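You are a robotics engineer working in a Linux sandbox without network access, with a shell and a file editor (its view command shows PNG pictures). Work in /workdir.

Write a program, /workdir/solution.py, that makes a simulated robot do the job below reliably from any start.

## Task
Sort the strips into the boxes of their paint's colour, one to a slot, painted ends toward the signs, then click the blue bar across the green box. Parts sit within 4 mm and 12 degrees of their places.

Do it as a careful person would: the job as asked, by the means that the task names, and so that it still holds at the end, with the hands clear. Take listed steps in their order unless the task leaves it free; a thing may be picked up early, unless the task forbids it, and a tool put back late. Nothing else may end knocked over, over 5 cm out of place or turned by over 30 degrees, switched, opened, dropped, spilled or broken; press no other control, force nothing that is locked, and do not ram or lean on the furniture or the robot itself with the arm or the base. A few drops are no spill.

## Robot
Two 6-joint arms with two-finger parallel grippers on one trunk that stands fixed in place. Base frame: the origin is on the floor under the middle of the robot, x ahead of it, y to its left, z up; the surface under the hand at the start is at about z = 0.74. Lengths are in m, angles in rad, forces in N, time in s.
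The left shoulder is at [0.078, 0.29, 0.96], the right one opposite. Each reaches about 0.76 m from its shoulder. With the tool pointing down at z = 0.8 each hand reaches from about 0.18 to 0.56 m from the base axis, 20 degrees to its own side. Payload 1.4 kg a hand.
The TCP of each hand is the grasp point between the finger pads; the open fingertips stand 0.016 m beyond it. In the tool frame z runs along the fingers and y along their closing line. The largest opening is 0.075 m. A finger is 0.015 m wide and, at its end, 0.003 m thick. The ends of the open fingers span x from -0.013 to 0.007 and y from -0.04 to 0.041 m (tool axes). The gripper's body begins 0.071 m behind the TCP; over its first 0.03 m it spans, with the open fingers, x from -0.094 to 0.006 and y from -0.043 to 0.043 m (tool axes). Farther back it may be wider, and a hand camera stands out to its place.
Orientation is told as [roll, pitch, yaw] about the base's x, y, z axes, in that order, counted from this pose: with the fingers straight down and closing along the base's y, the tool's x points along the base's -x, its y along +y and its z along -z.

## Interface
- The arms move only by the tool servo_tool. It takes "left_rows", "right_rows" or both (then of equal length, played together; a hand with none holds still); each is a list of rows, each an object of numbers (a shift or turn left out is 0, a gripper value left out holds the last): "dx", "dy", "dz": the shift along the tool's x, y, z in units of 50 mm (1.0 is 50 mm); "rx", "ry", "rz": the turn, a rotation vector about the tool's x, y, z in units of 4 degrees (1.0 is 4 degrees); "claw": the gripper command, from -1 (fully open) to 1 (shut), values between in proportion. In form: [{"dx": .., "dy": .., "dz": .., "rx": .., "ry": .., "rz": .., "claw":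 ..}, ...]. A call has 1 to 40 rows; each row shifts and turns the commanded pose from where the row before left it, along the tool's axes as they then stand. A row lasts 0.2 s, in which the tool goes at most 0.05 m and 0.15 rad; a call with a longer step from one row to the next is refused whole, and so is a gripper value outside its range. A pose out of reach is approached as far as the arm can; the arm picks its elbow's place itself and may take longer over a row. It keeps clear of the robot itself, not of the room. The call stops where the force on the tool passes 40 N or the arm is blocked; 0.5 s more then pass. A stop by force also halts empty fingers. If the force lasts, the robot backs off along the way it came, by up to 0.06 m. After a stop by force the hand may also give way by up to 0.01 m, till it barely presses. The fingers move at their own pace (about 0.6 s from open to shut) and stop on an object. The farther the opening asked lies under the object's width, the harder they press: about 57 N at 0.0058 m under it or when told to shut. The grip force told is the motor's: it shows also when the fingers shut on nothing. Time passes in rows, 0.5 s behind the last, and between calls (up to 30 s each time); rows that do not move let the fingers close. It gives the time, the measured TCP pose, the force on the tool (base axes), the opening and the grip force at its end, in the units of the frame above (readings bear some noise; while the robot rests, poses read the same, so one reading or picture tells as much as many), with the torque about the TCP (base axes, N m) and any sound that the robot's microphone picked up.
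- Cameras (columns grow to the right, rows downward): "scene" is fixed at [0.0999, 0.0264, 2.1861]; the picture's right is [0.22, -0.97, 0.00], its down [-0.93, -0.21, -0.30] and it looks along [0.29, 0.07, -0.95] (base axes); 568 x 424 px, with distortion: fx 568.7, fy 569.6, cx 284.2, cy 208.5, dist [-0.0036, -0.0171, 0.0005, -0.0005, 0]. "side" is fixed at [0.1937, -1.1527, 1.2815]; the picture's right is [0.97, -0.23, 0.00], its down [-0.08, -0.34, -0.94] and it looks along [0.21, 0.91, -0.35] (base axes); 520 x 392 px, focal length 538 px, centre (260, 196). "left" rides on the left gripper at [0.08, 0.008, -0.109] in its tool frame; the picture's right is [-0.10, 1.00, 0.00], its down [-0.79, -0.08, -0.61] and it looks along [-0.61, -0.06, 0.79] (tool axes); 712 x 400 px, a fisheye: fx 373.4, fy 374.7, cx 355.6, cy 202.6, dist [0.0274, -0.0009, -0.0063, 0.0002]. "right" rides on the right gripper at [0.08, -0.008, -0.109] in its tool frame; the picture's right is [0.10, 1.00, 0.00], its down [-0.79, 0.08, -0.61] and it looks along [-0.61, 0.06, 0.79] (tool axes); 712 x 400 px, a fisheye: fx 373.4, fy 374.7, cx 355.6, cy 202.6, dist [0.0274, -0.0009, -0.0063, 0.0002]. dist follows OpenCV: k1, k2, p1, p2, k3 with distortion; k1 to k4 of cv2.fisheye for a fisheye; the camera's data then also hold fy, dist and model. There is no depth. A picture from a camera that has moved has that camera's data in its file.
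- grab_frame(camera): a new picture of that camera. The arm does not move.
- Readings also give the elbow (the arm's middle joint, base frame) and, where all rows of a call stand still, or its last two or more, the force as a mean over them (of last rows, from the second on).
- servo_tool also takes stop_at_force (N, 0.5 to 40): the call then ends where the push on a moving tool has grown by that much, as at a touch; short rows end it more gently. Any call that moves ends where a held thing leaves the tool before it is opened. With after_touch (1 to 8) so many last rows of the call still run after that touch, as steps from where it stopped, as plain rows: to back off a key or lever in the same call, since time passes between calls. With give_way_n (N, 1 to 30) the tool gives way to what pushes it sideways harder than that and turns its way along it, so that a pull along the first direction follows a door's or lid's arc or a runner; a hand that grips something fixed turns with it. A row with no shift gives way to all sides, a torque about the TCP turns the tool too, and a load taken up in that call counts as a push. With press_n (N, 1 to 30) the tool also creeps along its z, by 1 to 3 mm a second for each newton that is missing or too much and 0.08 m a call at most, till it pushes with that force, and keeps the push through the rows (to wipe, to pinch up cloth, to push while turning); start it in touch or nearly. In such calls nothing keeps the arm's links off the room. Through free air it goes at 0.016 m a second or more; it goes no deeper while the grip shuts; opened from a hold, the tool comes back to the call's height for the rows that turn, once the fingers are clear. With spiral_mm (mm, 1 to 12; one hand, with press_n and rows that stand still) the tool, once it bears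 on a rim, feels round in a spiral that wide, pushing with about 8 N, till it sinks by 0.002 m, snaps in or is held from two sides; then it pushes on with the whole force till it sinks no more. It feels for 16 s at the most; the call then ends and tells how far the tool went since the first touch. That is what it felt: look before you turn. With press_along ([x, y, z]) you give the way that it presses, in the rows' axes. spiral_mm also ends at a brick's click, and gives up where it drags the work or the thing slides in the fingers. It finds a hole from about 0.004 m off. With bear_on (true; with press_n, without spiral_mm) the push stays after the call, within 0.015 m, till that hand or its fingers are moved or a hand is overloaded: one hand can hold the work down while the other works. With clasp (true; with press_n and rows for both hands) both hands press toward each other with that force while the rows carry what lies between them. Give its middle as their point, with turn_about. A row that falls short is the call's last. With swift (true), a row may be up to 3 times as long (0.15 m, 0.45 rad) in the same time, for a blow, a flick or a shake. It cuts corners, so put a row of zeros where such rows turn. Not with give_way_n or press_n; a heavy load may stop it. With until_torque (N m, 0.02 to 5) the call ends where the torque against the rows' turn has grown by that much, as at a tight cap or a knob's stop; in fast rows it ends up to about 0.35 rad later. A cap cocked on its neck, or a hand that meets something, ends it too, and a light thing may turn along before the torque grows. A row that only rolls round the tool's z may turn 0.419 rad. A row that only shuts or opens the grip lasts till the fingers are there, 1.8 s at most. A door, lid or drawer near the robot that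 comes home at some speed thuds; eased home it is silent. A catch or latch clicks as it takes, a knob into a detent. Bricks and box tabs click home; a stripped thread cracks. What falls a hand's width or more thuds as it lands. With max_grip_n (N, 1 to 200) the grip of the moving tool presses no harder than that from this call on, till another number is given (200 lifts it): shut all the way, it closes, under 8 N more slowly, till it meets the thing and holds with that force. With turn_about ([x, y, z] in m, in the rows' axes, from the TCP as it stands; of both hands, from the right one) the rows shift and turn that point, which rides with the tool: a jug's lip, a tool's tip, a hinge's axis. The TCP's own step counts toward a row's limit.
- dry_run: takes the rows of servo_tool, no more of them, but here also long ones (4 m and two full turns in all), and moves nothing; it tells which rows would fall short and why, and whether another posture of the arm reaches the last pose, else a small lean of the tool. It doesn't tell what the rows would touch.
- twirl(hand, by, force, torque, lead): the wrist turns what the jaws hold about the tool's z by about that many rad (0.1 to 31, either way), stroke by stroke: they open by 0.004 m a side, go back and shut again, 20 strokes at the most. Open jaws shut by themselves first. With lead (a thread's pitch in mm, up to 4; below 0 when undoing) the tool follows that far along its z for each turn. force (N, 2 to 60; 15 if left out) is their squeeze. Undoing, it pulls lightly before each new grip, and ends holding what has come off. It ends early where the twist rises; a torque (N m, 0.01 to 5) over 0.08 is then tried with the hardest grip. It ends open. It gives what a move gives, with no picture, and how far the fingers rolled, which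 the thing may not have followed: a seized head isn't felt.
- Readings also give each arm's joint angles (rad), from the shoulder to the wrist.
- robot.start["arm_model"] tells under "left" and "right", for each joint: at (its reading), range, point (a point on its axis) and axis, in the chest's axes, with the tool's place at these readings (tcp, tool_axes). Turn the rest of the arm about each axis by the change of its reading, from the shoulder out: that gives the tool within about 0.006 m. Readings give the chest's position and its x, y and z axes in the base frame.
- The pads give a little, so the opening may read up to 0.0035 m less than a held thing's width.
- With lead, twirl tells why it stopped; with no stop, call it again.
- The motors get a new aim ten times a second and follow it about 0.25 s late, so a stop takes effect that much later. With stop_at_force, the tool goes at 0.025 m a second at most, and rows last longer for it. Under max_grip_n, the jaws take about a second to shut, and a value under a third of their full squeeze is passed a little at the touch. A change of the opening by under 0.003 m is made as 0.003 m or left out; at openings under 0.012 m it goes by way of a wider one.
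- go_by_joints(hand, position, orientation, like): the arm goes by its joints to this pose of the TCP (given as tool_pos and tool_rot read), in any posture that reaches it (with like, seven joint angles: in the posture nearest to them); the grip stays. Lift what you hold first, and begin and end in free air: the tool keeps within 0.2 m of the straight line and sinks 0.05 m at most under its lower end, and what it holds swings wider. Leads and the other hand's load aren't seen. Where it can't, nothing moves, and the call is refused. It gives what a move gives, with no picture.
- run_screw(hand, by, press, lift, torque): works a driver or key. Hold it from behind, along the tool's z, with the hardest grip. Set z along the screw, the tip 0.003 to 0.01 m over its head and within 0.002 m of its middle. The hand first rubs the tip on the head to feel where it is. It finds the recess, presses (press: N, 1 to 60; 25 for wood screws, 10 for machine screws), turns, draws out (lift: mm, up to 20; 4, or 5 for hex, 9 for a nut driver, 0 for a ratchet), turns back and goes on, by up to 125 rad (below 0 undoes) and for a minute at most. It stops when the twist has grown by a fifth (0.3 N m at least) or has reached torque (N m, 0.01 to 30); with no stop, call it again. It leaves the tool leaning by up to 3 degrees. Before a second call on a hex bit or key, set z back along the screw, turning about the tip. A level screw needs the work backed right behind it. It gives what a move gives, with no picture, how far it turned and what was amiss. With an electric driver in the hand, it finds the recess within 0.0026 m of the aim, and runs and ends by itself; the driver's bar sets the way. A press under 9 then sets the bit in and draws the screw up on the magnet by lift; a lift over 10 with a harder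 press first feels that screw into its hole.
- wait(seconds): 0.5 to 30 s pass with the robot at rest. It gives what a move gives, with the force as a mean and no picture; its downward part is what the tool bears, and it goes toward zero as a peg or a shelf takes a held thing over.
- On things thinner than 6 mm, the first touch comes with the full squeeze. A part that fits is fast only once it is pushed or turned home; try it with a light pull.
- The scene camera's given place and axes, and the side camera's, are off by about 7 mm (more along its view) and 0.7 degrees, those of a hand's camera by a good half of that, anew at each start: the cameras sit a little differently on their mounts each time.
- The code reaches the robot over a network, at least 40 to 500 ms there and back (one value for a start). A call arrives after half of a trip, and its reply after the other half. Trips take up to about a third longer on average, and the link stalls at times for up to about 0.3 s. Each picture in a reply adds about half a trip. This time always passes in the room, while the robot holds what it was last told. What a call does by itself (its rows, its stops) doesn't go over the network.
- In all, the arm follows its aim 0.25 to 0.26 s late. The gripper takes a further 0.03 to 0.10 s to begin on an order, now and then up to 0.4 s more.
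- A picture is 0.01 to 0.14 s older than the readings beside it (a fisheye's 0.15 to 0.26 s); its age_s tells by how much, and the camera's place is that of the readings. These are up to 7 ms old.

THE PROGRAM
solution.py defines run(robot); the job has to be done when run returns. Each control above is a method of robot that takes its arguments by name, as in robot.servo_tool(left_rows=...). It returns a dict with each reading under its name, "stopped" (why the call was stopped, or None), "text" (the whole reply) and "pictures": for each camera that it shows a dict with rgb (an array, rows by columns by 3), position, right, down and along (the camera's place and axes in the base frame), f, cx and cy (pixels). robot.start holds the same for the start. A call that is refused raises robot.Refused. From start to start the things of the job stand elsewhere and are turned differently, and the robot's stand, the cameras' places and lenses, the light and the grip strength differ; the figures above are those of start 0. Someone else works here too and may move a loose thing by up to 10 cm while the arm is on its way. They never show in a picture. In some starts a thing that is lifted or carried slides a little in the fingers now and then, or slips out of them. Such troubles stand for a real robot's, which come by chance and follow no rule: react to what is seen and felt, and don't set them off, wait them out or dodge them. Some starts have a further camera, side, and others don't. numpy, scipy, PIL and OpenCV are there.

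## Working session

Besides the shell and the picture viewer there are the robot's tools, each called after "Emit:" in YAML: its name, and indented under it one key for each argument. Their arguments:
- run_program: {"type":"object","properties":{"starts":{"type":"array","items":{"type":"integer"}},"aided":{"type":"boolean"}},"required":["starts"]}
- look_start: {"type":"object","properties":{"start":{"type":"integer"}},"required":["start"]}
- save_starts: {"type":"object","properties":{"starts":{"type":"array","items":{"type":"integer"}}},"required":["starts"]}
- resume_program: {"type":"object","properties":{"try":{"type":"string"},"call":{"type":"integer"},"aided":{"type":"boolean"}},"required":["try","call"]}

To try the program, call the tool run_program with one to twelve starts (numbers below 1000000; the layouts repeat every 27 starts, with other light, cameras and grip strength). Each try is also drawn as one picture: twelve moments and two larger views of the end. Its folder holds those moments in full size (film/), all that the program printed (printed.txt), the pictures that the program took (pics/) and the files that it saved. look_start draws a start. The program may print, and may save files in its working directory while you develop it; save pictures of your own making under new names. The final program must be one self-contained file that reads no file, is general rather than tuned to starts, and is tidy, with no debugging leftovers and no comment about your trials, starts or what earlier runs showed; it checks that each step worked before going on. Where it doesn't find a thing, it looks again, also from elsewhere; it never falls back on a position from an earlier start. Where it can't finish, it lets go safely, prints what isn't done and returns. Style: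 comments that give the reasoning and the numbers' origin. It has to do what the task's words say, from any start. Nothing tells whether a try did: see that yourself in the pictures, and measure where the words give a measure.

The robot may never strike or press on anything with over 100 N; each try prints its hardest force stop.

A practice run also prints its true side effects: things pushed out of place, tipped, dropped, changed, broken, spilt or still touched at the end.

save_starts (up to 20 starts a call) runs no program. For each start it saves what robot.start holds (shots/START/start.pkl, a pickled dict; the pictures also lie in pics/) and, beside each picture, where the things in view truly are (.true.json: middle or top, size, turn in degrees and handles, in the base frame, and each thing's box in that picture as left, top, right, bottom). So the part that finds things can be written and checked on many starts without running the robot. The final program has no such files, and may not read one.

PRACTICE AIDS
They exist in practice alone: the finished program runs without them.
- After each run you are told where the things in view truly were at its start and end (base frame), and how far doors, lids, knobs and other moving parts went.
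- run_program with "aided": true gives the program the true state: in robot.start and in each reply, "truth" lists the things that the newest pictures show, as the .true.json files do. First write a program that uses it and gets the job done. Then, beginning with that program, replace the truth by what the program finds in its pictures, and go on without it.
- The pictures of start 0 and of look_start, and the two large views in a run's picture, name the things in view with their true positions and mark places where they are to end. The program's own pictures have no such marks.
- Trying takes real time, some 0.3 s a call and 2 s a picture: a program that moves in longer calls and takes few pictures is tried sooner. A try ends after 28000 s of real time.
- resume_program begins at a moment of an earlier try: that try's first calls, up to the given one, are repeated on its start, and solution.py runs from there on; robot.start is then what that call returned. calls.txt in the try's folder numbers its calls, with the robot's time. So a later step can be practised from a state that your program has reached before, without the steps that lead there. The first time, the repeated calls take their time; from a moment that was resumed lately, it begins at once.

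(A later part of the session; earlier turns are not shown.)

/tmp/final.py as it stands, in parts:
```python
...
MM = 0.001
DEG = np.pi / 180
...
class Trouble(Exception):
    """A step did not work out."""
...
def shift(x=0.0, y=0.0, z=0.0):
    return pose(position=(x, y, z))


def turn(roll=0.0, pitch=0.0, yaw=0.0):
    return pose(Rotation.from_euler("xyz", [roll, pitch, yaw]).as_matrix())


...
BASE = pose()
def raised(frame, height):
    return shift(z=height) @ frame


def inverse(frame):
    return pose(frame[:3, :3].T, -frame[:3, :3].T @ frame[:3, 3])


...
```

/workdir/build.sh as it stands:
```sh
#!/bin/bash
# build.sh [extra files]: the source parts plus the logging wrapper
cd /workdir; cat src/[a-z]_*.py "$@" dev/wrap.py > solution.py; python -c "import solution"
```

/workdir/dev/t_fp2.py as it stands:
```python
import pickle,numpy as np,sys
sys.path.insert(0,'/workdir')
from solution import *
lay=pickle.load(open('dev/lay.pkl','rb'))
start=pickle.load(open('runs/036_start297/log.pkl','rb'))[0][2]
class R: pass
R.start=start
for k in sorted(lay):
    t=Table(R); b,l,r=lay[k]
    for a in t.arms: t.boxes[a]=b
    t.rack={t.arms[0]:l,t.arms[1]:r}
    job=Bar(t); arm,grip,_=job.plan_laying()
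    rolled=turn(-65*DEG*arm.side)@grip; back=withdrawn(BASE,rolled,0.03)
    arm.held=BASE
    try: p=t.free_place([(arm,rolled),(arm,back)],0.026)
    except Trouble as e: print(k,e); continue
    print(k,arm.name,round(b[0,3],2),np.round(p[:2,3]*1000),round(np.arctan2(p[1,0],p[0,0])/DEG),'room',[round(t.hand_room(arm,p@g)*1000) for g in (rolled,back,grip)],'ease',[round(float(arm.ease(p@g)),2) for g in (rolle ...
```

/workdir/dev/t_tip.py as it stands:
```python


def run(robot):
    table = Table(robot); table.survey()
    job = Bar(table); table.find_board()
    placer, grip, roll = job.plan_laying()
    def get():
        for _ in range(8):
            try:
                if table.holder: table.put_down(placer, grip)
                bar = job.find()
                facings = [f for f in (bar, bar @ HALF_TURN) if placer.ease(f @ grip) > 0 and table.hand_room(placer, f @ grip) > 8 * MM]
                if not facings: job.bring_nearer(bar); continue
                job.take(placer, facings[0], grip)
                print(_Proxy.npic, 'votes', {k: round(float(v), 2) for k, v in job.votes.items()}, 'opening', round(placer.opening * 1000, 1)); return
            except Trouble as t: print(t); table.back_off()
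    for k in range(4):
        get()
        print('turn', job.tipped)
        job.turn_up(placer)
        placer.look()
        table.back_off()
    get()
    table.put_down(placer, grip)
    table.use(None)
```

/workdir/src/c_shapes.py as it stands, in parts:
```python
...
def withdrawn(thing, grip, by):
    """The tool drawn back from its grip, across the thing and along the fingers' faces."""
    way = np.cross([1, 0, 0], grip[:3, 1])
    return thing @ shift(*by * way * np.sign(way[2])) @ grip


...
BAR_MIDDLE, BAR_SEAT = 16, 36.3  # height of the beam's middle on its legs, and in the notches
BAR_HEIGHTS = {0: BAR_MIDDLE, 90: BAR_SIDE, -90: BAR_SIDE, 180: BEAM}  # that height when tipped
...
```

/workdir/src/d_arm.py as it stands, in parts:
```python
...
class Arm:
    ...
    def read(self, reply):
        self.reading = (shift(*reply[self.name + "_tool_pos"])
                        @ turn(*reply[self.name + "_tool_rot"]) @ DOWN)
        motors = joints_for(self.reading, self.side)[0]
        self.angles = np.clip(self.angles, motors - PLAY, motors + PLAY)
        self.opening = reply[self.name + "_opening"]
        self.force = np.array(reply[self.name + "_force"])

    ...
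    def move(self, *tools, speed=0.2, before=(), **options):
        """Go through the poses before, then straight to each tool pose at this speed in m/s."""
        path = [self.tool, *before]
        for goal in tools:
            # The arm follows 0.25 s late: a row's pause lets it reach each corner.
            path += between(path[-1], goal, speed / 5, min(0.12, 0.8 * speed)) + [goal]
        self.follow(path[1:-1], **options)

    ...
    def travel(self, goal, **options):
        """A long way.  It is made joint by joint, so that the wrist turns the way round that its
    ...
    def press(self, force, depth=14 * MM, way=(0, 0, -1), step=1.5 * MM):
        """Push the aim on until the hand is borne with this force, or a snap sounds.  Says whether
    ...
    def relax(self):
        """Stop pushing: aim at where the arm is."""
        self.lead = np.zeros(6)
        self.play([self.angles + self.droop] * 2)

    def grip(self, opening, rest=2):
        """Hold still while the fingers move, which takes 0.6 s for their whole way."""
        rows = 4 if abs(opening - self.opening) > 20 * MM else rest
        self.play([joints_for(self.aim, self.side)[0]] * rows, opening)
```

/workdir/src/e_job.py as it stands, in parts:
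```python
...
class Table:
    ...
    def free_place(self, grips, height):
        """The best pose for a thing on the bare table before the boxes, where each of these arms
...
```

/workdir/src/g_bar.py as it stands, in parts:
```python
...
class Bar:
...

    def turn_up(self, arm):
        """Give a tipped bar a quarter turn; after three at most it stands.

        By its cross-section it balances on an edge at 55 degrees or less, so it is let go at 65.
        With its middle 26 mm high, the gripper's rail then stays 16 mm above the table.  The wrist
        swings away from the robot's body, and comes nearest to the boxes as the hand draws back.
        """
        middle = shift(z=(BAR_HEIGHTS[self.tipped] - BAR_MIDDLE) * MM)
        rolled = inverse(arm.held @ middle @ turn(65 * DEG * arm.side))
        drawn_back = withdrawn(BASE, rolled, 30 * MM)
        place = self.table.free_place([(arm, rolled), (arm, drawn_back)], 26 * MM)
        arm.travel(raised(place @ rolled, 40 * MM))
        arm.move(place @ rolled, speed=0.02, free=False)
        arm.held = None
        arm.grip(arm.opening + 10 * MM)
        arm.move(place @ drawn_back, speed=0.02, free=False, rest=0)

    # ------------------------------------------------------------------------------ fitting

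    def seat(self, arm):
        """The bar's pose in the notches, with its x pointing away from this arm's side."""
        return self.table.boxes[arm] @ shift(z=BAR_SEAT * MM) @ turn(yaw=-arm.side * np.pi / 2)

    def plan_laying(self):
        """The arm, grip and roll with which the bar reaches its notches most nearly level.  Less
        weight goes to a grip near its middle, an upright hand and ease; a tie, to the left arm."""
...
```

Emit:
run_program:
  starts: [297,307,311]
  aided: true

```text
start 297: the program ran to its end; ended at 322 s after 184 calls; force stops 0; side effects: none; picture: runs/037_start297/film.png
truly, at the start (base frame, m): yellow-tipped strip middle [0.5, 0.486, 0.766], turned -108.0 degrees; green-tipped strip middle [0.493, 0.465, 0.766], turned -108.0 degrees; green-tipped strip middle [0.486, 0.444, 0.766], turned 72.0 degrees; yellow-tipped strip middle [0.48, 0.423, 0.766], turned -108.0 degrees; green-tipped strip middle [0.473, 0.402, 0.766], turned -108.0 degrees; yellow-tipped strip middle [0.466, 0.381, 0.766], turned 72.0 degrees; yellow-tipped strip middle [0.459, 0.36, 0.766], turned -108.0 degrees; green-tipped strip middle [0.453, 0.339, 0.766], turned -108.0 degrees; green-tipped strip middle [0.389, -0.206, 0.766], turned -96.0 degrees; red-tipped strip middle [0.386, -0.227, 0.766], turned 84.0 degrees; green-tipped strip middle [0.384, -0.249, 0.766], turned -96.0 degrees; green-tipped strip middle [0.382, -0.271, 0.766], turned -96.0 degrees; red-tipped strip middle [0.38, -0.293, 0.766], turned -96.0 degrees; red-tipped strip middle [0.378, -0.315, 0.766], turned -96.0 degrees; green-tipped strip middle [0.376, -0.337, 0.766], turned 84.0 degrees; red-tipped strip middle [0.374, -0.359, 0.766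], turned -96.0 degrees
truly, at the end (base frame, m): yellow-tipped strip middle [0.5, 0.486, 0.766], turned -108.0 degrees; green-tipped strip middle [0.493, 0.465, 0.766], turned -108.0 degrees; green-tipped strip middle [0.486, 0.444, 0.766], turned 72.0 degrees; yellow-tipped strip middle [0.48, 0.423, 0.766], turned -108.0 degrees; green-tipped strip middle [0.473, 0.402, 0.766], turned -108.0 degrees; yellow-tipped strip middle [0.466, 0.381, 0.766], turned 72.0 degrees; yellow-tipped strip middle [0.459, 0.36, 0.766], turned -108.0 degrees; green-tipped strip middle [0.453, 0.339, 0.766], turned -108.0 degrees; green-tipped strip middle [0.389, -0.206, 0.766], turned -96.0 degrees; red-tipped strip middle [0.386, -0.227, 0.766], turned 84.0 degrees; green-tipped strip middle [0.384, -0.249, 0.766], turned -96.0 degrees; green-tipped strip middle [0.382, -0.271, 0.766], turned -96.0 degrees; red-tipped strip middle [0.38, -0.293, 0.766], turned -96.0 degrees; red-tipped strip middle [0.378, -0.315, 0.766], turned -96.0 degrees; green-tipped strip middle [0.376, -0.337, 0.766], turned 84.0 degrees; red-tipped strip middle [0.374, -0.359, 0.766], turned -96.0 degrees
27 votes {0: 3.58, 90: 2.29, -90: 2.56, 180: 2.29} opening 21.1
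turn 0
36 votes {0: 1.98, 90: 1.23, -90: 1.33, 180: 1.17} opening 21.1
turn 0
46 votes {0: 1.95, 90: 1.24, -90: 1.26, 180: 1.21} opening 21.1
turn 0
1953, in w
    r = f(s, *a, **k)
  File "solution.py", line 1749, in turn_up
    arm.move(place @ rolled, speed=0.02, free=False)
    ~~~~~~~~^^^^^^^^^^^^^^^^^^^^^^^^^^^^^^^^^^^^^^^^
  File "solution.py", line 901, in move
    self.follow(path[1:-1], **options)
    ~~~~~~~~~~~^^^^^^^^^^^^^^^^^^^^^^^
  File "solution.py", line 891, in follow
    self.play(aims + aims[-1:] * rest, opening)
    ~~~~~~~~~^^^^^^^^^^^^^^^^^^^^^^^^^^^^^^^^^^
  File "solution.py", line 875, in play
    raise Trouble(f"the {self.name} hand has lost what it held")
<run_path>.Trouble: the left hand has lost what it held

start 307: the program ran to its end; ended at 363 s after 214 calls; force stops 0; side effects: none; picture: runs/037_start307/film.png
truly, at the start (base frame, m): yellow-tipped strip middle [0.528, 0.414, 0.766], turned -79.0 degrees; green-tipped strip middle [0.532, 0.392, 0.766], turned -79.0 degrees; green-tipped strip middle [0.537, 0.371, 0.766], turned 101.0 degrees; yellow-tipped strip middle [0.541, 0.349, 0.766], turned -79.0 degrees; green-tipped strip middle [0.545, 0.327, 0.766], turned -79.0 degrees; yellow-tipped strip middle [0.549, 0.306, 0.766], turned 101.0 degrees; yellow-tipped strip middle [0.553, 0.284, 0.766], turned -79.0 degrees; green-tipped strip middle [0.557, 0.263, 0.766], turned -79.0 degrees; green-tipped strip middle [0.45, -0.247, 0.766], turned -104.0 degrees; red-tipped strip middle [0.445, -0.269, 0.766], turned 76.0 degrees; green-tipped strip middle [0.439, -0.29, 0.766], turned -104.0 degrees; green-tipped strip middle [0.434, -0.311, 0.766], turned -104.0 degrees; red-tipped strip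 middle [0.429, -0.333, 0.766], turned -104.0 degrees; red-tipped strip middle [0.424, -0.354, 0.766], turned -104.0 degrees; green-tipped strip middle [0.419, -0.375, 0.766], turned 76.0 degrees; red-tipped strip middle [0.414, -0.397, 0.766], turned -104.0 degrees
truly, at the end (base frame, m): yellow-tipped strip middle [0.528, 0.414, 0.766], turned -79.0 degrees; green-tipped strip middle [0.532, 0.392, 0.766], turned -79.0 degrees; green-tipped strip middle [0.537, 0.371, 0.766], turned 101.0 degrees; yellow-tipped strip middle [0.541, 0.349, 0.766], turned -79.0 degrees; green-tipped strip middle [0.545, 0.327, 0.766], turned -79.0 degrees; yellow-tipped strip middle [0.549, 0.306, 0.766], turned 101.0 degrees; yellow-tipped strip middle [0.553, 0.284, 0.766], turned -79.0 degrees; green-tipped strip middle [0.557, 0.263, 0.766], turned -79.0 degrees; green-tipped strip middle [0.45, -0.247, 0.766], turned -104.0 degrees; red-tipped strip middle [0.445, -0.269, 0.766], turned 76.0 degrees; green-tipped strip middle [0.439, -0.29, 0.766], turned -104.0 degrees; green-tipped strip middle [0.434, -0.311, 0.766], turned -104.0 degrees; red-tipped strip middle [0.429, -0.333, 0.766], turned -104.0 degrees; red-tipped strip middle [0.424, -0.354, 0.766], turned -104.0 degrees; green-tipped strip middle [0.419, -0.375, 0.766], turned 76.0 degrees; red-tipped strip middle [0.414, -0.397, 0.766], turned -104.0 degrees
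31 votes {0: 1.91, 90: 1.28, -90: 1.19, 180: 1.24} opening 21.4
turn 0
36 votes {0: 2.23, 90: 2.52, -90: 1.53, 180: 1.96} opening 16.0
turn 90
40 votes {0: 1.53, 90: 1.58, -90: 1.11, 180: 1.28} opening 16.0
turn 90
45 votes {0: 2.26, 90: 2.48, -90: 1.56, 180: 2.04} opening 15.7
turn 90
52 votes {0: 3.74, 90: 4.1, -90: 2.71, 180: 3.07} opening 15.7

start 311: the program ran to its end; ended at 322 s after 186 calls; force stops 0; side effects: none; picture: runs/037_start311/film.png
truly, at the start (base frame, m): yellow-tipped strip middle [0.424, 0.45, 0.766], turned -57.0 degrees; green-tipped strip middle [0.436, 0.431, 0.766], turned -57.0 degrees; green-tipped strip middle [0.448, 0.413, 0.766], turned 123.0 degrees; yellow-tipped strip middle [0.46, 0.394, 0.766], turned -57.0 degrees; green-tipped strip middle [0.472, 0.376, 0.766], turned -57.0 degrees; yellow-tipped strip middle [0.483, 0.358, 0.766], turned 123.0 degrees; yellow-tipped strip middle [0.495, 0.339, 0.766], turned -57.0 degrees; green-tipped strip middle [0.507, 0.321, 0.766], turned -57.0 degrees; green-tipped strip middle [0.569, -0.243, 0.766], turned -80.0 degrees; red-tipped strip middle [0.573, -0.264, 0.766], turned 100.0 degrees; green-tipped strip middle [0.577, -0.286, 0.766], turned -80.0 degrees; green-tipped strip middle [0.581, -0.308, 0.766], turned -80.0 degrees; red-tipped strip middle [0.585, -0.329, 0.766], turned -80.0 degrees; red-tipped strip middle [0.589, -0.351, 0.766], turned -80.0 degrees; green-tipped strip middle [0.592, -0.373, 0.766], turned 100.0 degrees; red-tipped strip middle [0.596, -0.394, 0.766], turned -80.0 degrees
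truly, at the end (base frame, m): yellow-tipped strip middle [0.424, 0.45, 0.766], turned -57.0 degrees; green-tipped strip middle [0.436, 0.431, 0.766], turned -57.0 degrees; green-tipped strip middle [0.448, 0.413, 0.766], turned 123.0 degrees; yellow-tipped strip middle [0.46, 0.394, 0.766], turned -57.0 degrees; green-tipped strip middle [0.472, 0.376, 0.766], turned -57.0 degrees; yellow-tipped strip middle [0.483, 0.358, 0.766], turned 123.0 degrees; yellow-tipped strip middle [0.495, 0.339, 0.766], turned -57.0 degrees; green-tipped strip middle [0.507, 0.321, 0.766], turned -57.0 degrees; green-tipped strip middle [0.569, -0.243, 0.766], turned -80.0 degrees; red-tipped strip middle [0.573, -0.264, 0.766], turned 100.0 degrees; green-tipped strip middle [0.577, -0.286, 0.766], turned -80.0 degrees; green-tipped strip middle [0.581, -0.308, 0.766], turned -80.0 degrees; red-tipped strip middle [0.585, -0.329, 0.766], turned -80.0 degrees; red-tipped strip middle [0.589, -0.351, 0.766], turned -80.0 degrees; green-tipped strip middle [0.592, -0.373, 0.766], turned 100.0 degrees; red-tipped strip middle [0.596, -0.394, 0.766], turned -80.0 degrees
26 votes {0: 1.77, 90: 1.15, -90: 1.25, 180: 1.25} opening 21.1
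turn 0
30 votes {0: 1.32, 90: 0.97, -90: 1.53, 180: 1.2} opening 15.8
turn -90
36 votes {0: 2.69, 90: 1.96, -90: 3.06, 180: 2.47} opening 15.8
turn -90
42 votes {0: 2.86, 90: 2.23, -90: 3.04, 180: 2.47} opening 15.8
turn -90
47 votes {0: 1.98, 90: 1.35, -90: 2.21, 180: 1.88} opening 15.8
```

```bash
cd /workdir; python - <<'E'
p='src/g_bar.py'; s=open(p).read()
a=s.index("    def turn_up(self, arm):"); b=s.index("    # ------------------------------------------------------------------------------ fitting")
new='''    def turn_up(self, arm):
        """Give a tipped bar a quarter turn; after three at most it stands.

        The hand can't lie flat on the table, so it sets the bar on an edge, turned by 65 degrees:
        by its cross-section, it balances there at 55 or less, with its middle 12 to 19 mm high.
        The wrist swings away from the robot's body, and nears the boxes as the hand draws back.
        """
        middle = shift(z=(BAR_HEIGHTS[self.tipped] - BAR_MIDDLE) * MM)
        rolled = inverse(arm.held @ middle @ turn(65 * DEG * arm.side))
        above, drawn_back = raised(rolled, 15 * MM), withdrawn(BASE, rolled, 30 * MM)
        place = self.table.free_place([(arm, above), (arm, drawn_back)], 12 * MM)
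        arm.travel(raised(place @ above, 25 * MM))
        arm.move(place @ above, speed=0.02)
        if not arm.press(7, 26 * MM):
            raise Trouble("the table is not felt")
        arm.relax()
        arm.held = None
        arm.grip(arm.opening + 10 * MM)
        arm.move(arm.tool @ inverse(rolled) @ drawn_back, speed=0.02, free=False, rest=0)

'''
s=s[:a]+new+s[b:]; open(p,'w').write(s)
E
./build.sh dev/t_tip.py
sed -i 's/\[(arm,rolled),(arm,back)\],0.026/[(arm,raised(rolled,0.015)),(arm,back)],0.012/' dev/t_fp2.py; python dev/t_fp2.py | cut -c1-60 | paste - - 
```

```text
0 left 0.51 [287. -62.] -45 room [7, 10, -28] ease [0.38, 0.	2 left 0.51 [ 273. -251.] -60 room [7, 18, -8] ease [0.37, 0
3 left 0.51 [ 252. -201.] -75 room [5, 17, 9] ease [0.31, 0.	4 left 0.52 [298. 160.] -45 room [7, 11, -18] ease [0.45, 0.
5 left 0.5 [ 241. -146.] -75 room [7, 19, 0] ease [0.33, 0.2	6 left 0.51 [288. 141.] -45 room [7, 18, -28] ease [0.46, 0.
7 left 0.5 [ 241. -150.] -75 room [7, 16, 1] ease [0.33, 0.1	9 left 0.51 [ 271. -197.] -60 room [7, 19, -10] ease [0.37, 
10 right 0.56 [301.  41.] 75 room [2, 15, 46] ease [0.29, 0.	11 left 0.51 [ 294. -104.] -45 room [5, 17, -30] ease [0.5, 
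12 left 0.55 [332. 113.] -45 room [7, 11, 17] ease [0.41, 0.	13 left 0.52 [ 318. -263.] -30 room [7, 18, -24] ease [0.82,
14 left 0.56 [303. -63.] -75 room [2, 15, 46] ease [0.28, 0.	15 right 0.52 [277. 239.] 60 room [7, 15, -4] ease [0.39, 0.
16 left 0.51 [ 247. -133.] -75 room [7, 14, 6] ease [0.33, 0	17 right 0.51 [248. 146.] 75 room [7, 18, 7] ease [0.33, 0.1
18 left 0.56 [ 303. -150.] -75 room [2, 15, 46] ease [0.27, 	19 left 0.51 [ 253. -267.] -75 room [2, 15, 8] ease [0.37, 0
20 right 0.56 [302.  45.] 75 room [2, 15, 46] ease [0.29, 0.	21 left 0.52 [ 321. -128.] -30 room [7, 17, -21] ease [0.64,
22 left 0.51 [ 271. -212.] -60 room [7, 15, -10] ease [0.38,	23 right 0.62 [380. -20.] 60 room [2, 15, 46] ease [0.28, 0.
24 left 0.51 [ 251. -129.] -75 room [7, 16, 11] ease [0.34, 	25 left 0.57 [ 366. -108.] -30 room [7, 19, 24] ease [0.55, 
26 left 0.51 [ 269. -162.] -60 room [7, 18, -12] ease [0.35,	
```

Emit:
run_program:
  starts: [297,307,311]
  aided: true

```text
start 297: the program ran to its end; ended at 484 s after 295 calls; force stops 0; side effects: none; picture: runs/038_start297/film.png
truly, at the start (base frame, m): yellow-tipped strip middle [0.5, 0.486, 0.766], turned -108.0 degrees; green-tipped strip middle [0.493, 0.465, 0.766], turned -108.0 degrees; green-tipped strip middle [0.486, 0.444, 0.766], turned 72.0 degrees; yellow-tipped strip middle [0.48, 0.423, 0.766], turned -108.0 degrees; green-tipped strip middle [0.473, 0.402, 0.766], turned -108.0 degrees; yellow-tipped strip middle [0.466, 0.381, 0.766], turned 72.0 degrees; yellow-tipped strip middle [0.459, 0.36, 0.766], turned -108.0 degrees; green-tipped strip middle [0.453, 0.339, 0.766], turned -108.0 degrees; green-tipped strip middle [0.389, -0.206, 0.766], turned -96.0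 degrees; red-tipped strip middle [0.386, -0.227, 0.766], turned 84.0 degrees; green-tipped strip middle [0.384, -0.249, 0.766], turned -96.0 degrees; green-tipped strip middle [0.382, -0.271, 0.766], turned -96.0 degrees; red-tipped strip middle [0.38, -0.293, 0.766], turned -96.0 degrees; red-tipped strip middle [0.378, -0.315, 0.766], turned -96.0 degrees; green-tipped strip middle [0.376, -0.337, 0.766], turned 84.0 degrees; red-tipped strip middle [0.374, -0.359, 0.766], turned -96.0 degrees
truly, at the end (base frame, m): yellow-tipped strip middle [0.5, 0.486, 0.766], turned -108.0 degrees; green-tipped strip middle [0.493, 0.465, 0.766], turned -108.0 degrees; green-tipped strip middle [0.486, 0.444, 0.766], turned 72.0 degrees; yellow-tipped strip middle [0.48, 0.423, 0.766], turned -108.0 degrees; green-tipped strip middle [0.473, 0.402, 0.766], turned -108.0 degrees; yellow-tipped strip middle [0.466, 0.381, 0.766], turned 72.0 degrees; yellow-tipped strip middle [0.459, 0.36, 0.766], turned -108.0 degrees; green-tipped strip middle [0.453, 0.339, 0.766], turned -108.0 degrees; green-tipped strip middle [0.389, -0.206, 0.766], turned -96.0 degrees; red-tipped strip middle [0.386, -0.227, 0.766], turned 84.0 degrees; green-tipped strip middle [0.384, -0.249, 0.766], turned -96.0 degrees; green-tipped strip middle [0.382, -0.271, 0.766], turned -96.0 degrees; red-tipped strip middle [0.38, -0.293, 0.766], turned -96.0 degrees; red-tipped strip middle [0.378, -0.315, 0.766], turned -96.0 degrees; green-tipped strip middle [0.376, -0.337, 0.766], turned 84.0 degrees; red-tipped strip middle [0.374, -0.359, 0.766], turned -96.0 degrees
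26 votes {0: 2.74, 90: 1.74, -90: 1.94, 180: 1.81} opening 21.0
turn 0
31 votes {0: 2.53, 90: 1.71, -90: 1.91, 180: 1.76} opening 21.1
turn 0
44 votes {0: 4.89, 90: 3.16, -90: 3.42, 180: 3.0} opening 21.1
turn 0
the left arm was stopped
the left arm was stopped
the left arm was stopped
the left arm was stopped
the left arm was stopped
the left arm was stopped
54 votes {0: 1.86, 90: 1.1, -90: 1.29, 180: 1.17} opening 21.1
turn 0
60 votes {0: 2.95, 90: 2.19, -90: 3.31, 180: 2.26} opening 16.1

start 307: the program ran to its end; ended at 446 s after 270 calls; force stops 0; side effects: keeper bar is still touched; picture: runs/038_start307/film.png
truly, at the start (base frame, m): yellow-tipped strip middle [0.528, 0.414, 0.766], turned -79.0 degrees; green-tipped strip middle [0.532, 0.392, 0.766], turned -79.0 degrees; green-tipped strip middle [0.537, 0.371, 0.766], turned 101.0 degrees; yellow-tipped strip middle [0.541, 0.349, 0.766], turned -79.0 degrees; green-tipped strip middle [0.545, 0.327, 0.766], turned -79.0 degrees; yellow-tipped strip middle [0.549, 0.306, 0.766], turned 101.0 degrees; yellow-tipped strip middle [0.553, 0.284, 0.766], turned -79.0 degrees; green-tipped strip middle [0.557, 0.263, 0.766], turned -79.0 degrees; green-tipped strip middle [0.45, -0.247, 0.766], turned -104.0 degrees; red-tipped strip middle [0.445, -0.269, 0.766], turned 76.0 degrees; green-tipped strip middle [0.439, -0.29, 0.766], turned -104.0 degrees; green-tipped strip middle [0.434, -0.311, 0.766], turned -104.0 degrees; red-tipped strip middle [0.429, -0.333, 0.766], turned -104.0 degrees; red-tipped strip middle [0.424, -0.354, 0.766], turned -104.0 degrees; green-tipped strip middle [0.419, -0.375, 0.766], turned 76.0 degrees; red-tipped strip middle [0.414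, -0.397, 0.766], turned -104.0 degrees
truly, at the end (base frame, m): yellow-tipped strip middle [0.528, 0.414, 0.766], turned -79.0 degrees; green-tipped strip middle [0.532, 0.392, 0.766], turned -79.0 degrees; green-tipped strip middle [0.537, 0.371, 0.766], turned 101.0 degrees; yellow-tipped strip middle [0.541, 0.349, 0.766], turned -79.0 degrees; green-tipped strip middle [0.545, 0.327, 0.766], turned -79.0 degrees; yellow-tipped strip middle [0.549, 0.306, 0.766], turned 101.0 degrees; yellow-tipped strip middle [0.553, 0.284, 0.766], turned -79.0 degrees; green-tipped strip middle [0.557, 0.263, 0.766], turned -79.0 degrees; green-tipped strip middle [0.45, -0.247, 0.766], turned -104.0 degrees; red-tipped strip middle [0.445, -0.269, 0.766], turned 76.0 degrees; green-tipped strip middle [0.439, -0.29, 0.766], turned -104.0 degrees; green-tipped strip middle [0.434, -0.311, 0.766], turned -104.0 degrees; red-tipped strip middle [0.429, -0.333, 0.766], turned -104.0 degrees; red-tipped strip middle [0.424, -0.354, 0.766], turned -104.0 degrees; green-tipped strip middle [0.419, -0.375, 0.766], turned 76.0 degrees; red-tipped strip middle [0.414, -0.397, 0.766], turned -104.0 degrees
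the right hand has lost what it held
41 votes {0: 2.24, 90: 1.78, -90: 2.42, 180: 1.8} opening 16.0
turn -90
47 votes {0: 3.67, 90: 2.42, -90: 2.38, 180: 2.34} opening 20.8
turn 0
53 votes {0: 3.02, 90: 3.19, -90: 2.19, 180: 2.57} opening 16.0
turn 90
Traceback (most recent call last):
  File "solution.py", line 1974, in run
    p = _Proxy(robot); _run(p); p.grab_frame(camera='scene')
                       ~~~~^^^
  File "solution.py", line 1889, in run
    job.turn_up(placer)
    ~~~~~~~~~~~^^^^^^^^
  File "solution.py", line 1956, in w
    r = f(s, *a, **k)
  File "solution.py", line 1751, in turn_up
    raise Trouble("the table is not felt")
<run_path>.Trouble: the table is not felt

start 311: the program ran to its end; ended at 400 s after 252 calls; force stops 0; side effects: none; picture: runs/038_start311/film.png
truly, at the start (base frame, m): yellow-tipped strip middle [0.424, 0.45, 0.766], turned -57.0 degrees; green-tipped strip middle [0.436, 0.431, 0.766], turned -57.0 degrees; green-tipped strip middle [0.448, 0.413, 0.766], turned 123.0 degrees; yellow-tipped strip middle [0.46, 0.394, 0.766], turned -57.0 degrees; green-tipped strip middle [0.472, 0.376, 0.766], turned -57.0 degrees; yellow-tipped strip middle [0.483, 0.358, 0.766], turned 123.0 degrees; yellow-tipped strip middle [0.495, 0.339, 0.766], turned -57.0 degrees; green-tipped strip middle [0.507, 0.321, 0.766], turned -57.0 degrees; green-tipped strip middle [0.569, -0.243, 0.766], turned -80.0 degrees; red-tipped strip middle [0.573, -0.264, 0.766], turned 100.0 degrees; green-tipped strip middle [0.577, -0.286, 0.766], turned -80.0 degrees; green-tipped strip middle [0.581, -0.308, 0.766], turned -80.0 degrees; red-tipped strip middle [0.585, -0.329, 0.766], turned -80.0 degrees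; red-tipped strip middle [0.589, -0.351, 0.766], turned -80.0 degrees; green-tipped strip middle [0.592, -0.373, 0.766], turned 100.0 degrees; red-tipped strip middle [0.596, -0.394, 0.766], turned -80.0 degrees
truly, at the end (base frame, m): yellow-tipped strip middle [0.424, 0.45, 0.766], turned -57.0 degrees; green-tipped strip middle [0.436, 0.431, 0.766], turned -57.0 degrees; green-tipped strip middle [0.448, 0.413, 0.766], turned 123.0 degrees; yellow-tipped strip middle [0.46, 0.394, 0.766], turned -57.0 degrees; green-tipped strip middle [0.472, 0.376, 0.766], turned -57.0 degrees; yellow-tipped strip middle [0.483, 0.358, 0.766], turned 123.0 degrees; yellow-tipped strip middle [0.495, 0.339, 0.766], turned -57.0 degrees; green-tipped strip middle [0.507, 0.321, 0.766], turned -57.0 degrees; green-tipped strip middle [0.569, -0.243, 0.766], turned -80.0 degrees; red-tipped strip middle [0.573, -0.264, 0.766], turned 100.0 degrees; green-tipped strip middle [0.577, -0.286, 0.766], turned -80.0 degrees; green-tipped strip middle [0.581, -0.308, 0.766], turned -80.0 degrees; red-tipped strip middle [0.585, -0.329, 0.766], turned -80.0 degrees; red-tipped strip middle [0.589, -0.351, 0.766], turned -80.0 degrees; green-tipped strip middle [0.592, -0.373, 0.766], turned 100.0 degrees; red-tipped strip middle [0.596, -0.394, 0.766], turned -80.0 degrees
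28 votes {0: 3.49, 90: 2.41, -90: 2.47, 180: 2.5} opening 21.1
turn 0
32 votes {0: 1.43, 90: 0.98, -90: 1.58, 180: 1.21} opening 15.8
turn -90
39 votes {0: 4.13, 90: 2.52, -90: 3.02, 180: 3.75} opening 21.4
turn 0
46 votes {0: 4.17, 90: 2.45, -90: 3.26, 180: 3.98} opening 20.8
turn 0
52 votes {0: 2.98, 90: 3.13, -90: 2.32, 180: 2.33} opening 15.8
```

```bash
cd /workdir; for d in runs/038_start297 runs/038_start307 runs/038_start311; do echo $d; grep -E 'STOP|free_place|turn_up|TROUBLE|SOUND|< press|> take|> fetch|> drag|spot blue' $d/notes.txt | tr -s ' ' | cut -c1-200 | awk '!/TROUBLE play/' ; done | head -120
```

```text
runs/038_start297
[18 77] spot blue [690. 305.] 42.0 0.76
[18 77] > fetch left [692.36 304.69 755.99] [-47.2 2.35 11.04]
[18 77] > take left [692.36 304.69 755.99] [-47.2 2.35 11.04]
[22 110] < free_place [304.39 26.79 756. ] -90.0
[22 124] < press True [304.58 69.44 762.13] [-1.3 1.5 19.7]
[23 133] spot blue [300. 26.] 90.0 0.72
[23 133] > take left [302.62 26.15 755.99] [-40.99 0. 11.4 ]
[26 151] > turn_up left
[26 151] < free_place [244.39 -33.21 752. ] -75.0
[26 170] < press True [245.62 9.33 765.93] [-1.4 0.7 7.5]
[28 180] spot blue [243. -19.] 82.0 0.67
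[28 180] > take left [244.69 -19.96 756. ] [-40.99 0. 11.4 ]
[31 196] > turn_up left
[31 196] < free_place [244.39 -33.21 752. ] -75.0
[31 218] < press True [245.22 8.37 766.75] [-4. 1.1 8. ]
[33 229] spot blue [228. -28.] 94.0 0.65
[33 229] > fetch right [229.32 -29.88 756. ] [-45.38 -0.6 11.4 ]
[33 229] > take right [229.32 -29.88 756. ] [-45.38 -0.6 11.4 ]
[38 249] < free_place [304.13 210.06 756. ] 60.0
[38 257] < press True [282.73 173.38 772.16] [ 0.6 1.7 10.7]
[39 270] spot blue [303. 212.] 60.0 0.64
[39 270] > take left [303.95 208. 756. ] [-40.99 0. 11.4 ]
[44 295] > turn_up left
[44 295] < free_place [244.39 -33.21 752. ] -75.0
[44 317] < press True [247.39 9.27 768.57] [-2.5 0.2 8.1]
[46 327] spot blue [234. -31.] 96.0 0.67
[46 327] > take left [235.83 -29.88 756. ] [-40.99 0. 11.4 ]
[46 333] STOP None ["left hand out of reach, approached as far as the arm can: row 21 (row 21: the arm would meet the robot's body; short by 0.011 m and 0.0 rad)"]
[47 339] spot blue [234. -31.] 96.0 0.69
[47 339] > take left [235.96 -29.91 756. ] [-40.99 0. 11.4 ]
[47 345] STOP None ["left hand out of reach, approached as far as the arm can: row 21 (row 21: the arm would meet the robot's body; short by 0.01 m and 0.0 rad)"]
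[48 351] spot blue [234. -31.] 96.0 0.67
[48 351] > take left [235.91 -29.94 755.99] [-40.99 0. 11.4 ]
[48 357] STOP None ["left hand out of reach, approached as far as the arm can: row 21 (row 21: the arm would meet the robot's body; short by 0.004 m and 0.0 rad)"]
[49 363] spot blue [234. -31.] 96.0 0.66
[49 363] > take left [235.86 -29.92 756. ] [-40.99 0. 11.4 ]
[49 369] STOP None ["left hand out of reach, approached as far as the arm can: row 21 (row 21: the arm would meet the robot's body; short by 0.009 m and 0.0 rad)"]
[50 375] spot blue [234. -31.] 96.0 0.67
[50 375] > take left [235.88 -29.77 756. ] [-40.99 0. 11.4 ]
[50 381] STOP None ["left hand out of reach, approached as far as the arm can: row 21 (row 21: the arm would meet the robot's body; short by 0.006 m and 0.0 rad)"]
[51 387] spot blue [234. -31.] 96.0 0.67
[51 387] > take left [235.87 -29.96 756. ] [-40.99 0. 11.4 ]
[51 393] STOP None ["left hand out of reach, approached as far as the arm can: row 21 (row 21: the arm would meet the robot's body; short by 0.009 m and 0.0 rad)"]
[52 399] spot blue [234. -31.] 96.0 0.67
[52 399] > take left [235.84 -29.7 756. ] [-40.99 0. 11.4 ]
[54 415] > turn_up left
[54 415] < free_place [244.39 -33.21 752. ] -75.0
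[54 434] < press True [244.59 9.4 764.39] [-1.2 0.3 7.2]
[56 445] spot blue [249. -25.] 102.0 0.8
[56 445] > take left [250.33 -28.11 756. ] [-40.99 0. 11.4 ]
[60 465] < free_place [304.39 26.79 756. ] -90.0
[60 474] < press True [301.26 69.32 769.13] [-0.4 0.7 15.6]
runs/038_start307
[18 78] spot blue [699. -19.] 90.0 0.73
[18 78] > drag [698.2 -19.18 756. ] right [ 691.7 -102.83 779.63] [ 0. -0.02 0. ] 10
[21 124] spot blue [696. -31.] 98.0 0.84
[21 124] > drag [696.57 -32.52 756. ] right [694.79 -79.11 777.64] [ 0.01 0.02 -0. ] 2
[24 158] spot blue [696. -34.] 98.0 0.84
[24 158] > drag [695.18 -32.32 756. ] right [693.37 -75.31 779.24] [ 0. -0.02 -0. ] 10
[27 201] spot blue [ 723. -220.] 98.0 0.81
[27 201] > fetch right [ 724.27 -219.09 756. ] [-63.4 9.98 11.08]
[27 201] > take right [ 724.27 -219.09 756. ] [-63.4 9.98 11.08]
[29 224] < press True [ 727.71 -282.01 765.84] [ 1.9 -2.8 5.8]
[30 233] STOP stopped in row 14 (right hand): the held thing left the tool; the commanded pose is now the measured one []
[31 240] spot blue [ 675. -226.] 76.0 0.8
[31 240] > fetch right [ 676.7 -224.02 756. ] [-60.38 3.53 10.86]
[31 240] > take right [ 676.7 -224.02 756. ] [-60.38 3.53 10.86]
[35 270] < press True [ 664.4 -282.24 762. ] [-0.6 -0.8 7.2]
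[37 279] < free_place [317.45 39.72 756. ] 90.0
[37 290] < press True [317.53 -17.24 758.13] [-2.3 -4.1 11.4]
[38 299] spot blue [318. 44.] 90.0 0.82
[38 299] > take right [321.85 43.59 756. ] [-45.17 0. 10.64]
[41 316] > turn_up right
[41 316] < free_place [337.45 -20.28 752. ] 45.0
[41 335] < press True [315.48 -63.17 764.06] [ 2.3 -1.8 7.4]
[43 345] spot blue [342. -25.] 44.0 0.87
[43 345] > take right [341.66 -24.12 755.99] [-45.17 0. 10.64]
[47 365] > turn_up right
[47 365] < free_place [297.45 129.72 752. ] 75.0
[47 389] < press True [295.95 85.89 760.12] [ 1.8 -1.4 7.5]
[49 400] spot blue [291. 131.] 74.0 0.84
[49 400] > take right [291.27 132.83 756. ] [-45.17 0. 10.64]
[53 422] > turn_up right
[53 422] < free_place [337.45 -20.28 752. ] 45.0
[53 446] < press False [312.28 -64.27 757.01] [-1.3 -1.3 6. ]
[53 446] TROUBLE turn_up the table is not felt
 job.turn_up(placer)
 File "solution.py", line 1751, in turn_up
runs/038_start311
[18 79] spot blue [783. 425.] 0.0 0.72
[18 79] > fetch left [782.66 425.62 756. ] [-93.17 -3.81 9.93]
[18 79] > take left [782.66 425.62 756. ] [-93.17 -3.81 9.93]
[21 108] < press True [690.68 432.16 764.54] [-8.4 -2.7 5.5]
[23 118] < free_place [ 323.09 -183.3 756. ] -90.0
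[23 131] < press True [323.86 -97.07 764.34] [-2.8 2.1 10.3]
[24 142] spot blue [ 327. -190.] 88.0 0.81
[24 142] > take left [ 326.87 -187.46 755.99] [-45.17 0. 10.64]
[28 163] > turn_up left
[28 163] < free_place [323.09 -3.3 752. ] -60.0
[28 185] < press True [309.9 38.97 760.59] [2. 0.5 7.6]
[30 196] spot blue [318. -7.] 120.0 0.82
[30 196] > take left [319.52 -8.38 756. ] [-45.17 0. 10.64]
[32 211] > turn_up left
[32 211] < free_place [ 343.09 -243.3 752. ] -45.0
[32 232] < press True [ 324.2 -200.12 763.07] [0.7 1. 7.2]
[34 244] spot blue [ 348. -247.] 138.0 0.8
[34 244] > take left [ 344.8 -244.9 756. ] [-45.17 0. 10.64]
[39 268] > turn_up left
[39 268] < free_place [323.09 -63.3 752. ] -60.0
[39 287] < press True [312.3 -20.54 759.97] [0.7 2.3 7.9]
[41 298] spot blue [315. -64.] 116.0 0.86
[41 298] > take left [314.99 -62.74 756. ] [-45.17 0. 10.64]
[46 322] > turn_up left
[46 322] < free_place [ 343.09 -243.3 752. ] -45.0
[46 343] < press True [ 323.36 -206.28 762.66] [0.2 1.2 7.7]
[48 355] spot blue [ 342. -232.] 134.0 0.83
[48 355] > take left [ 339.73 -231.69 756. ] [-45.17 0. 10.64]
[52 376] < free_place [ 323.09 -183.3 756. ] -90.0
[52 390] < press True [ 324.47 -142.27 770.93] [ 0.3 1.5 14.6]
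```

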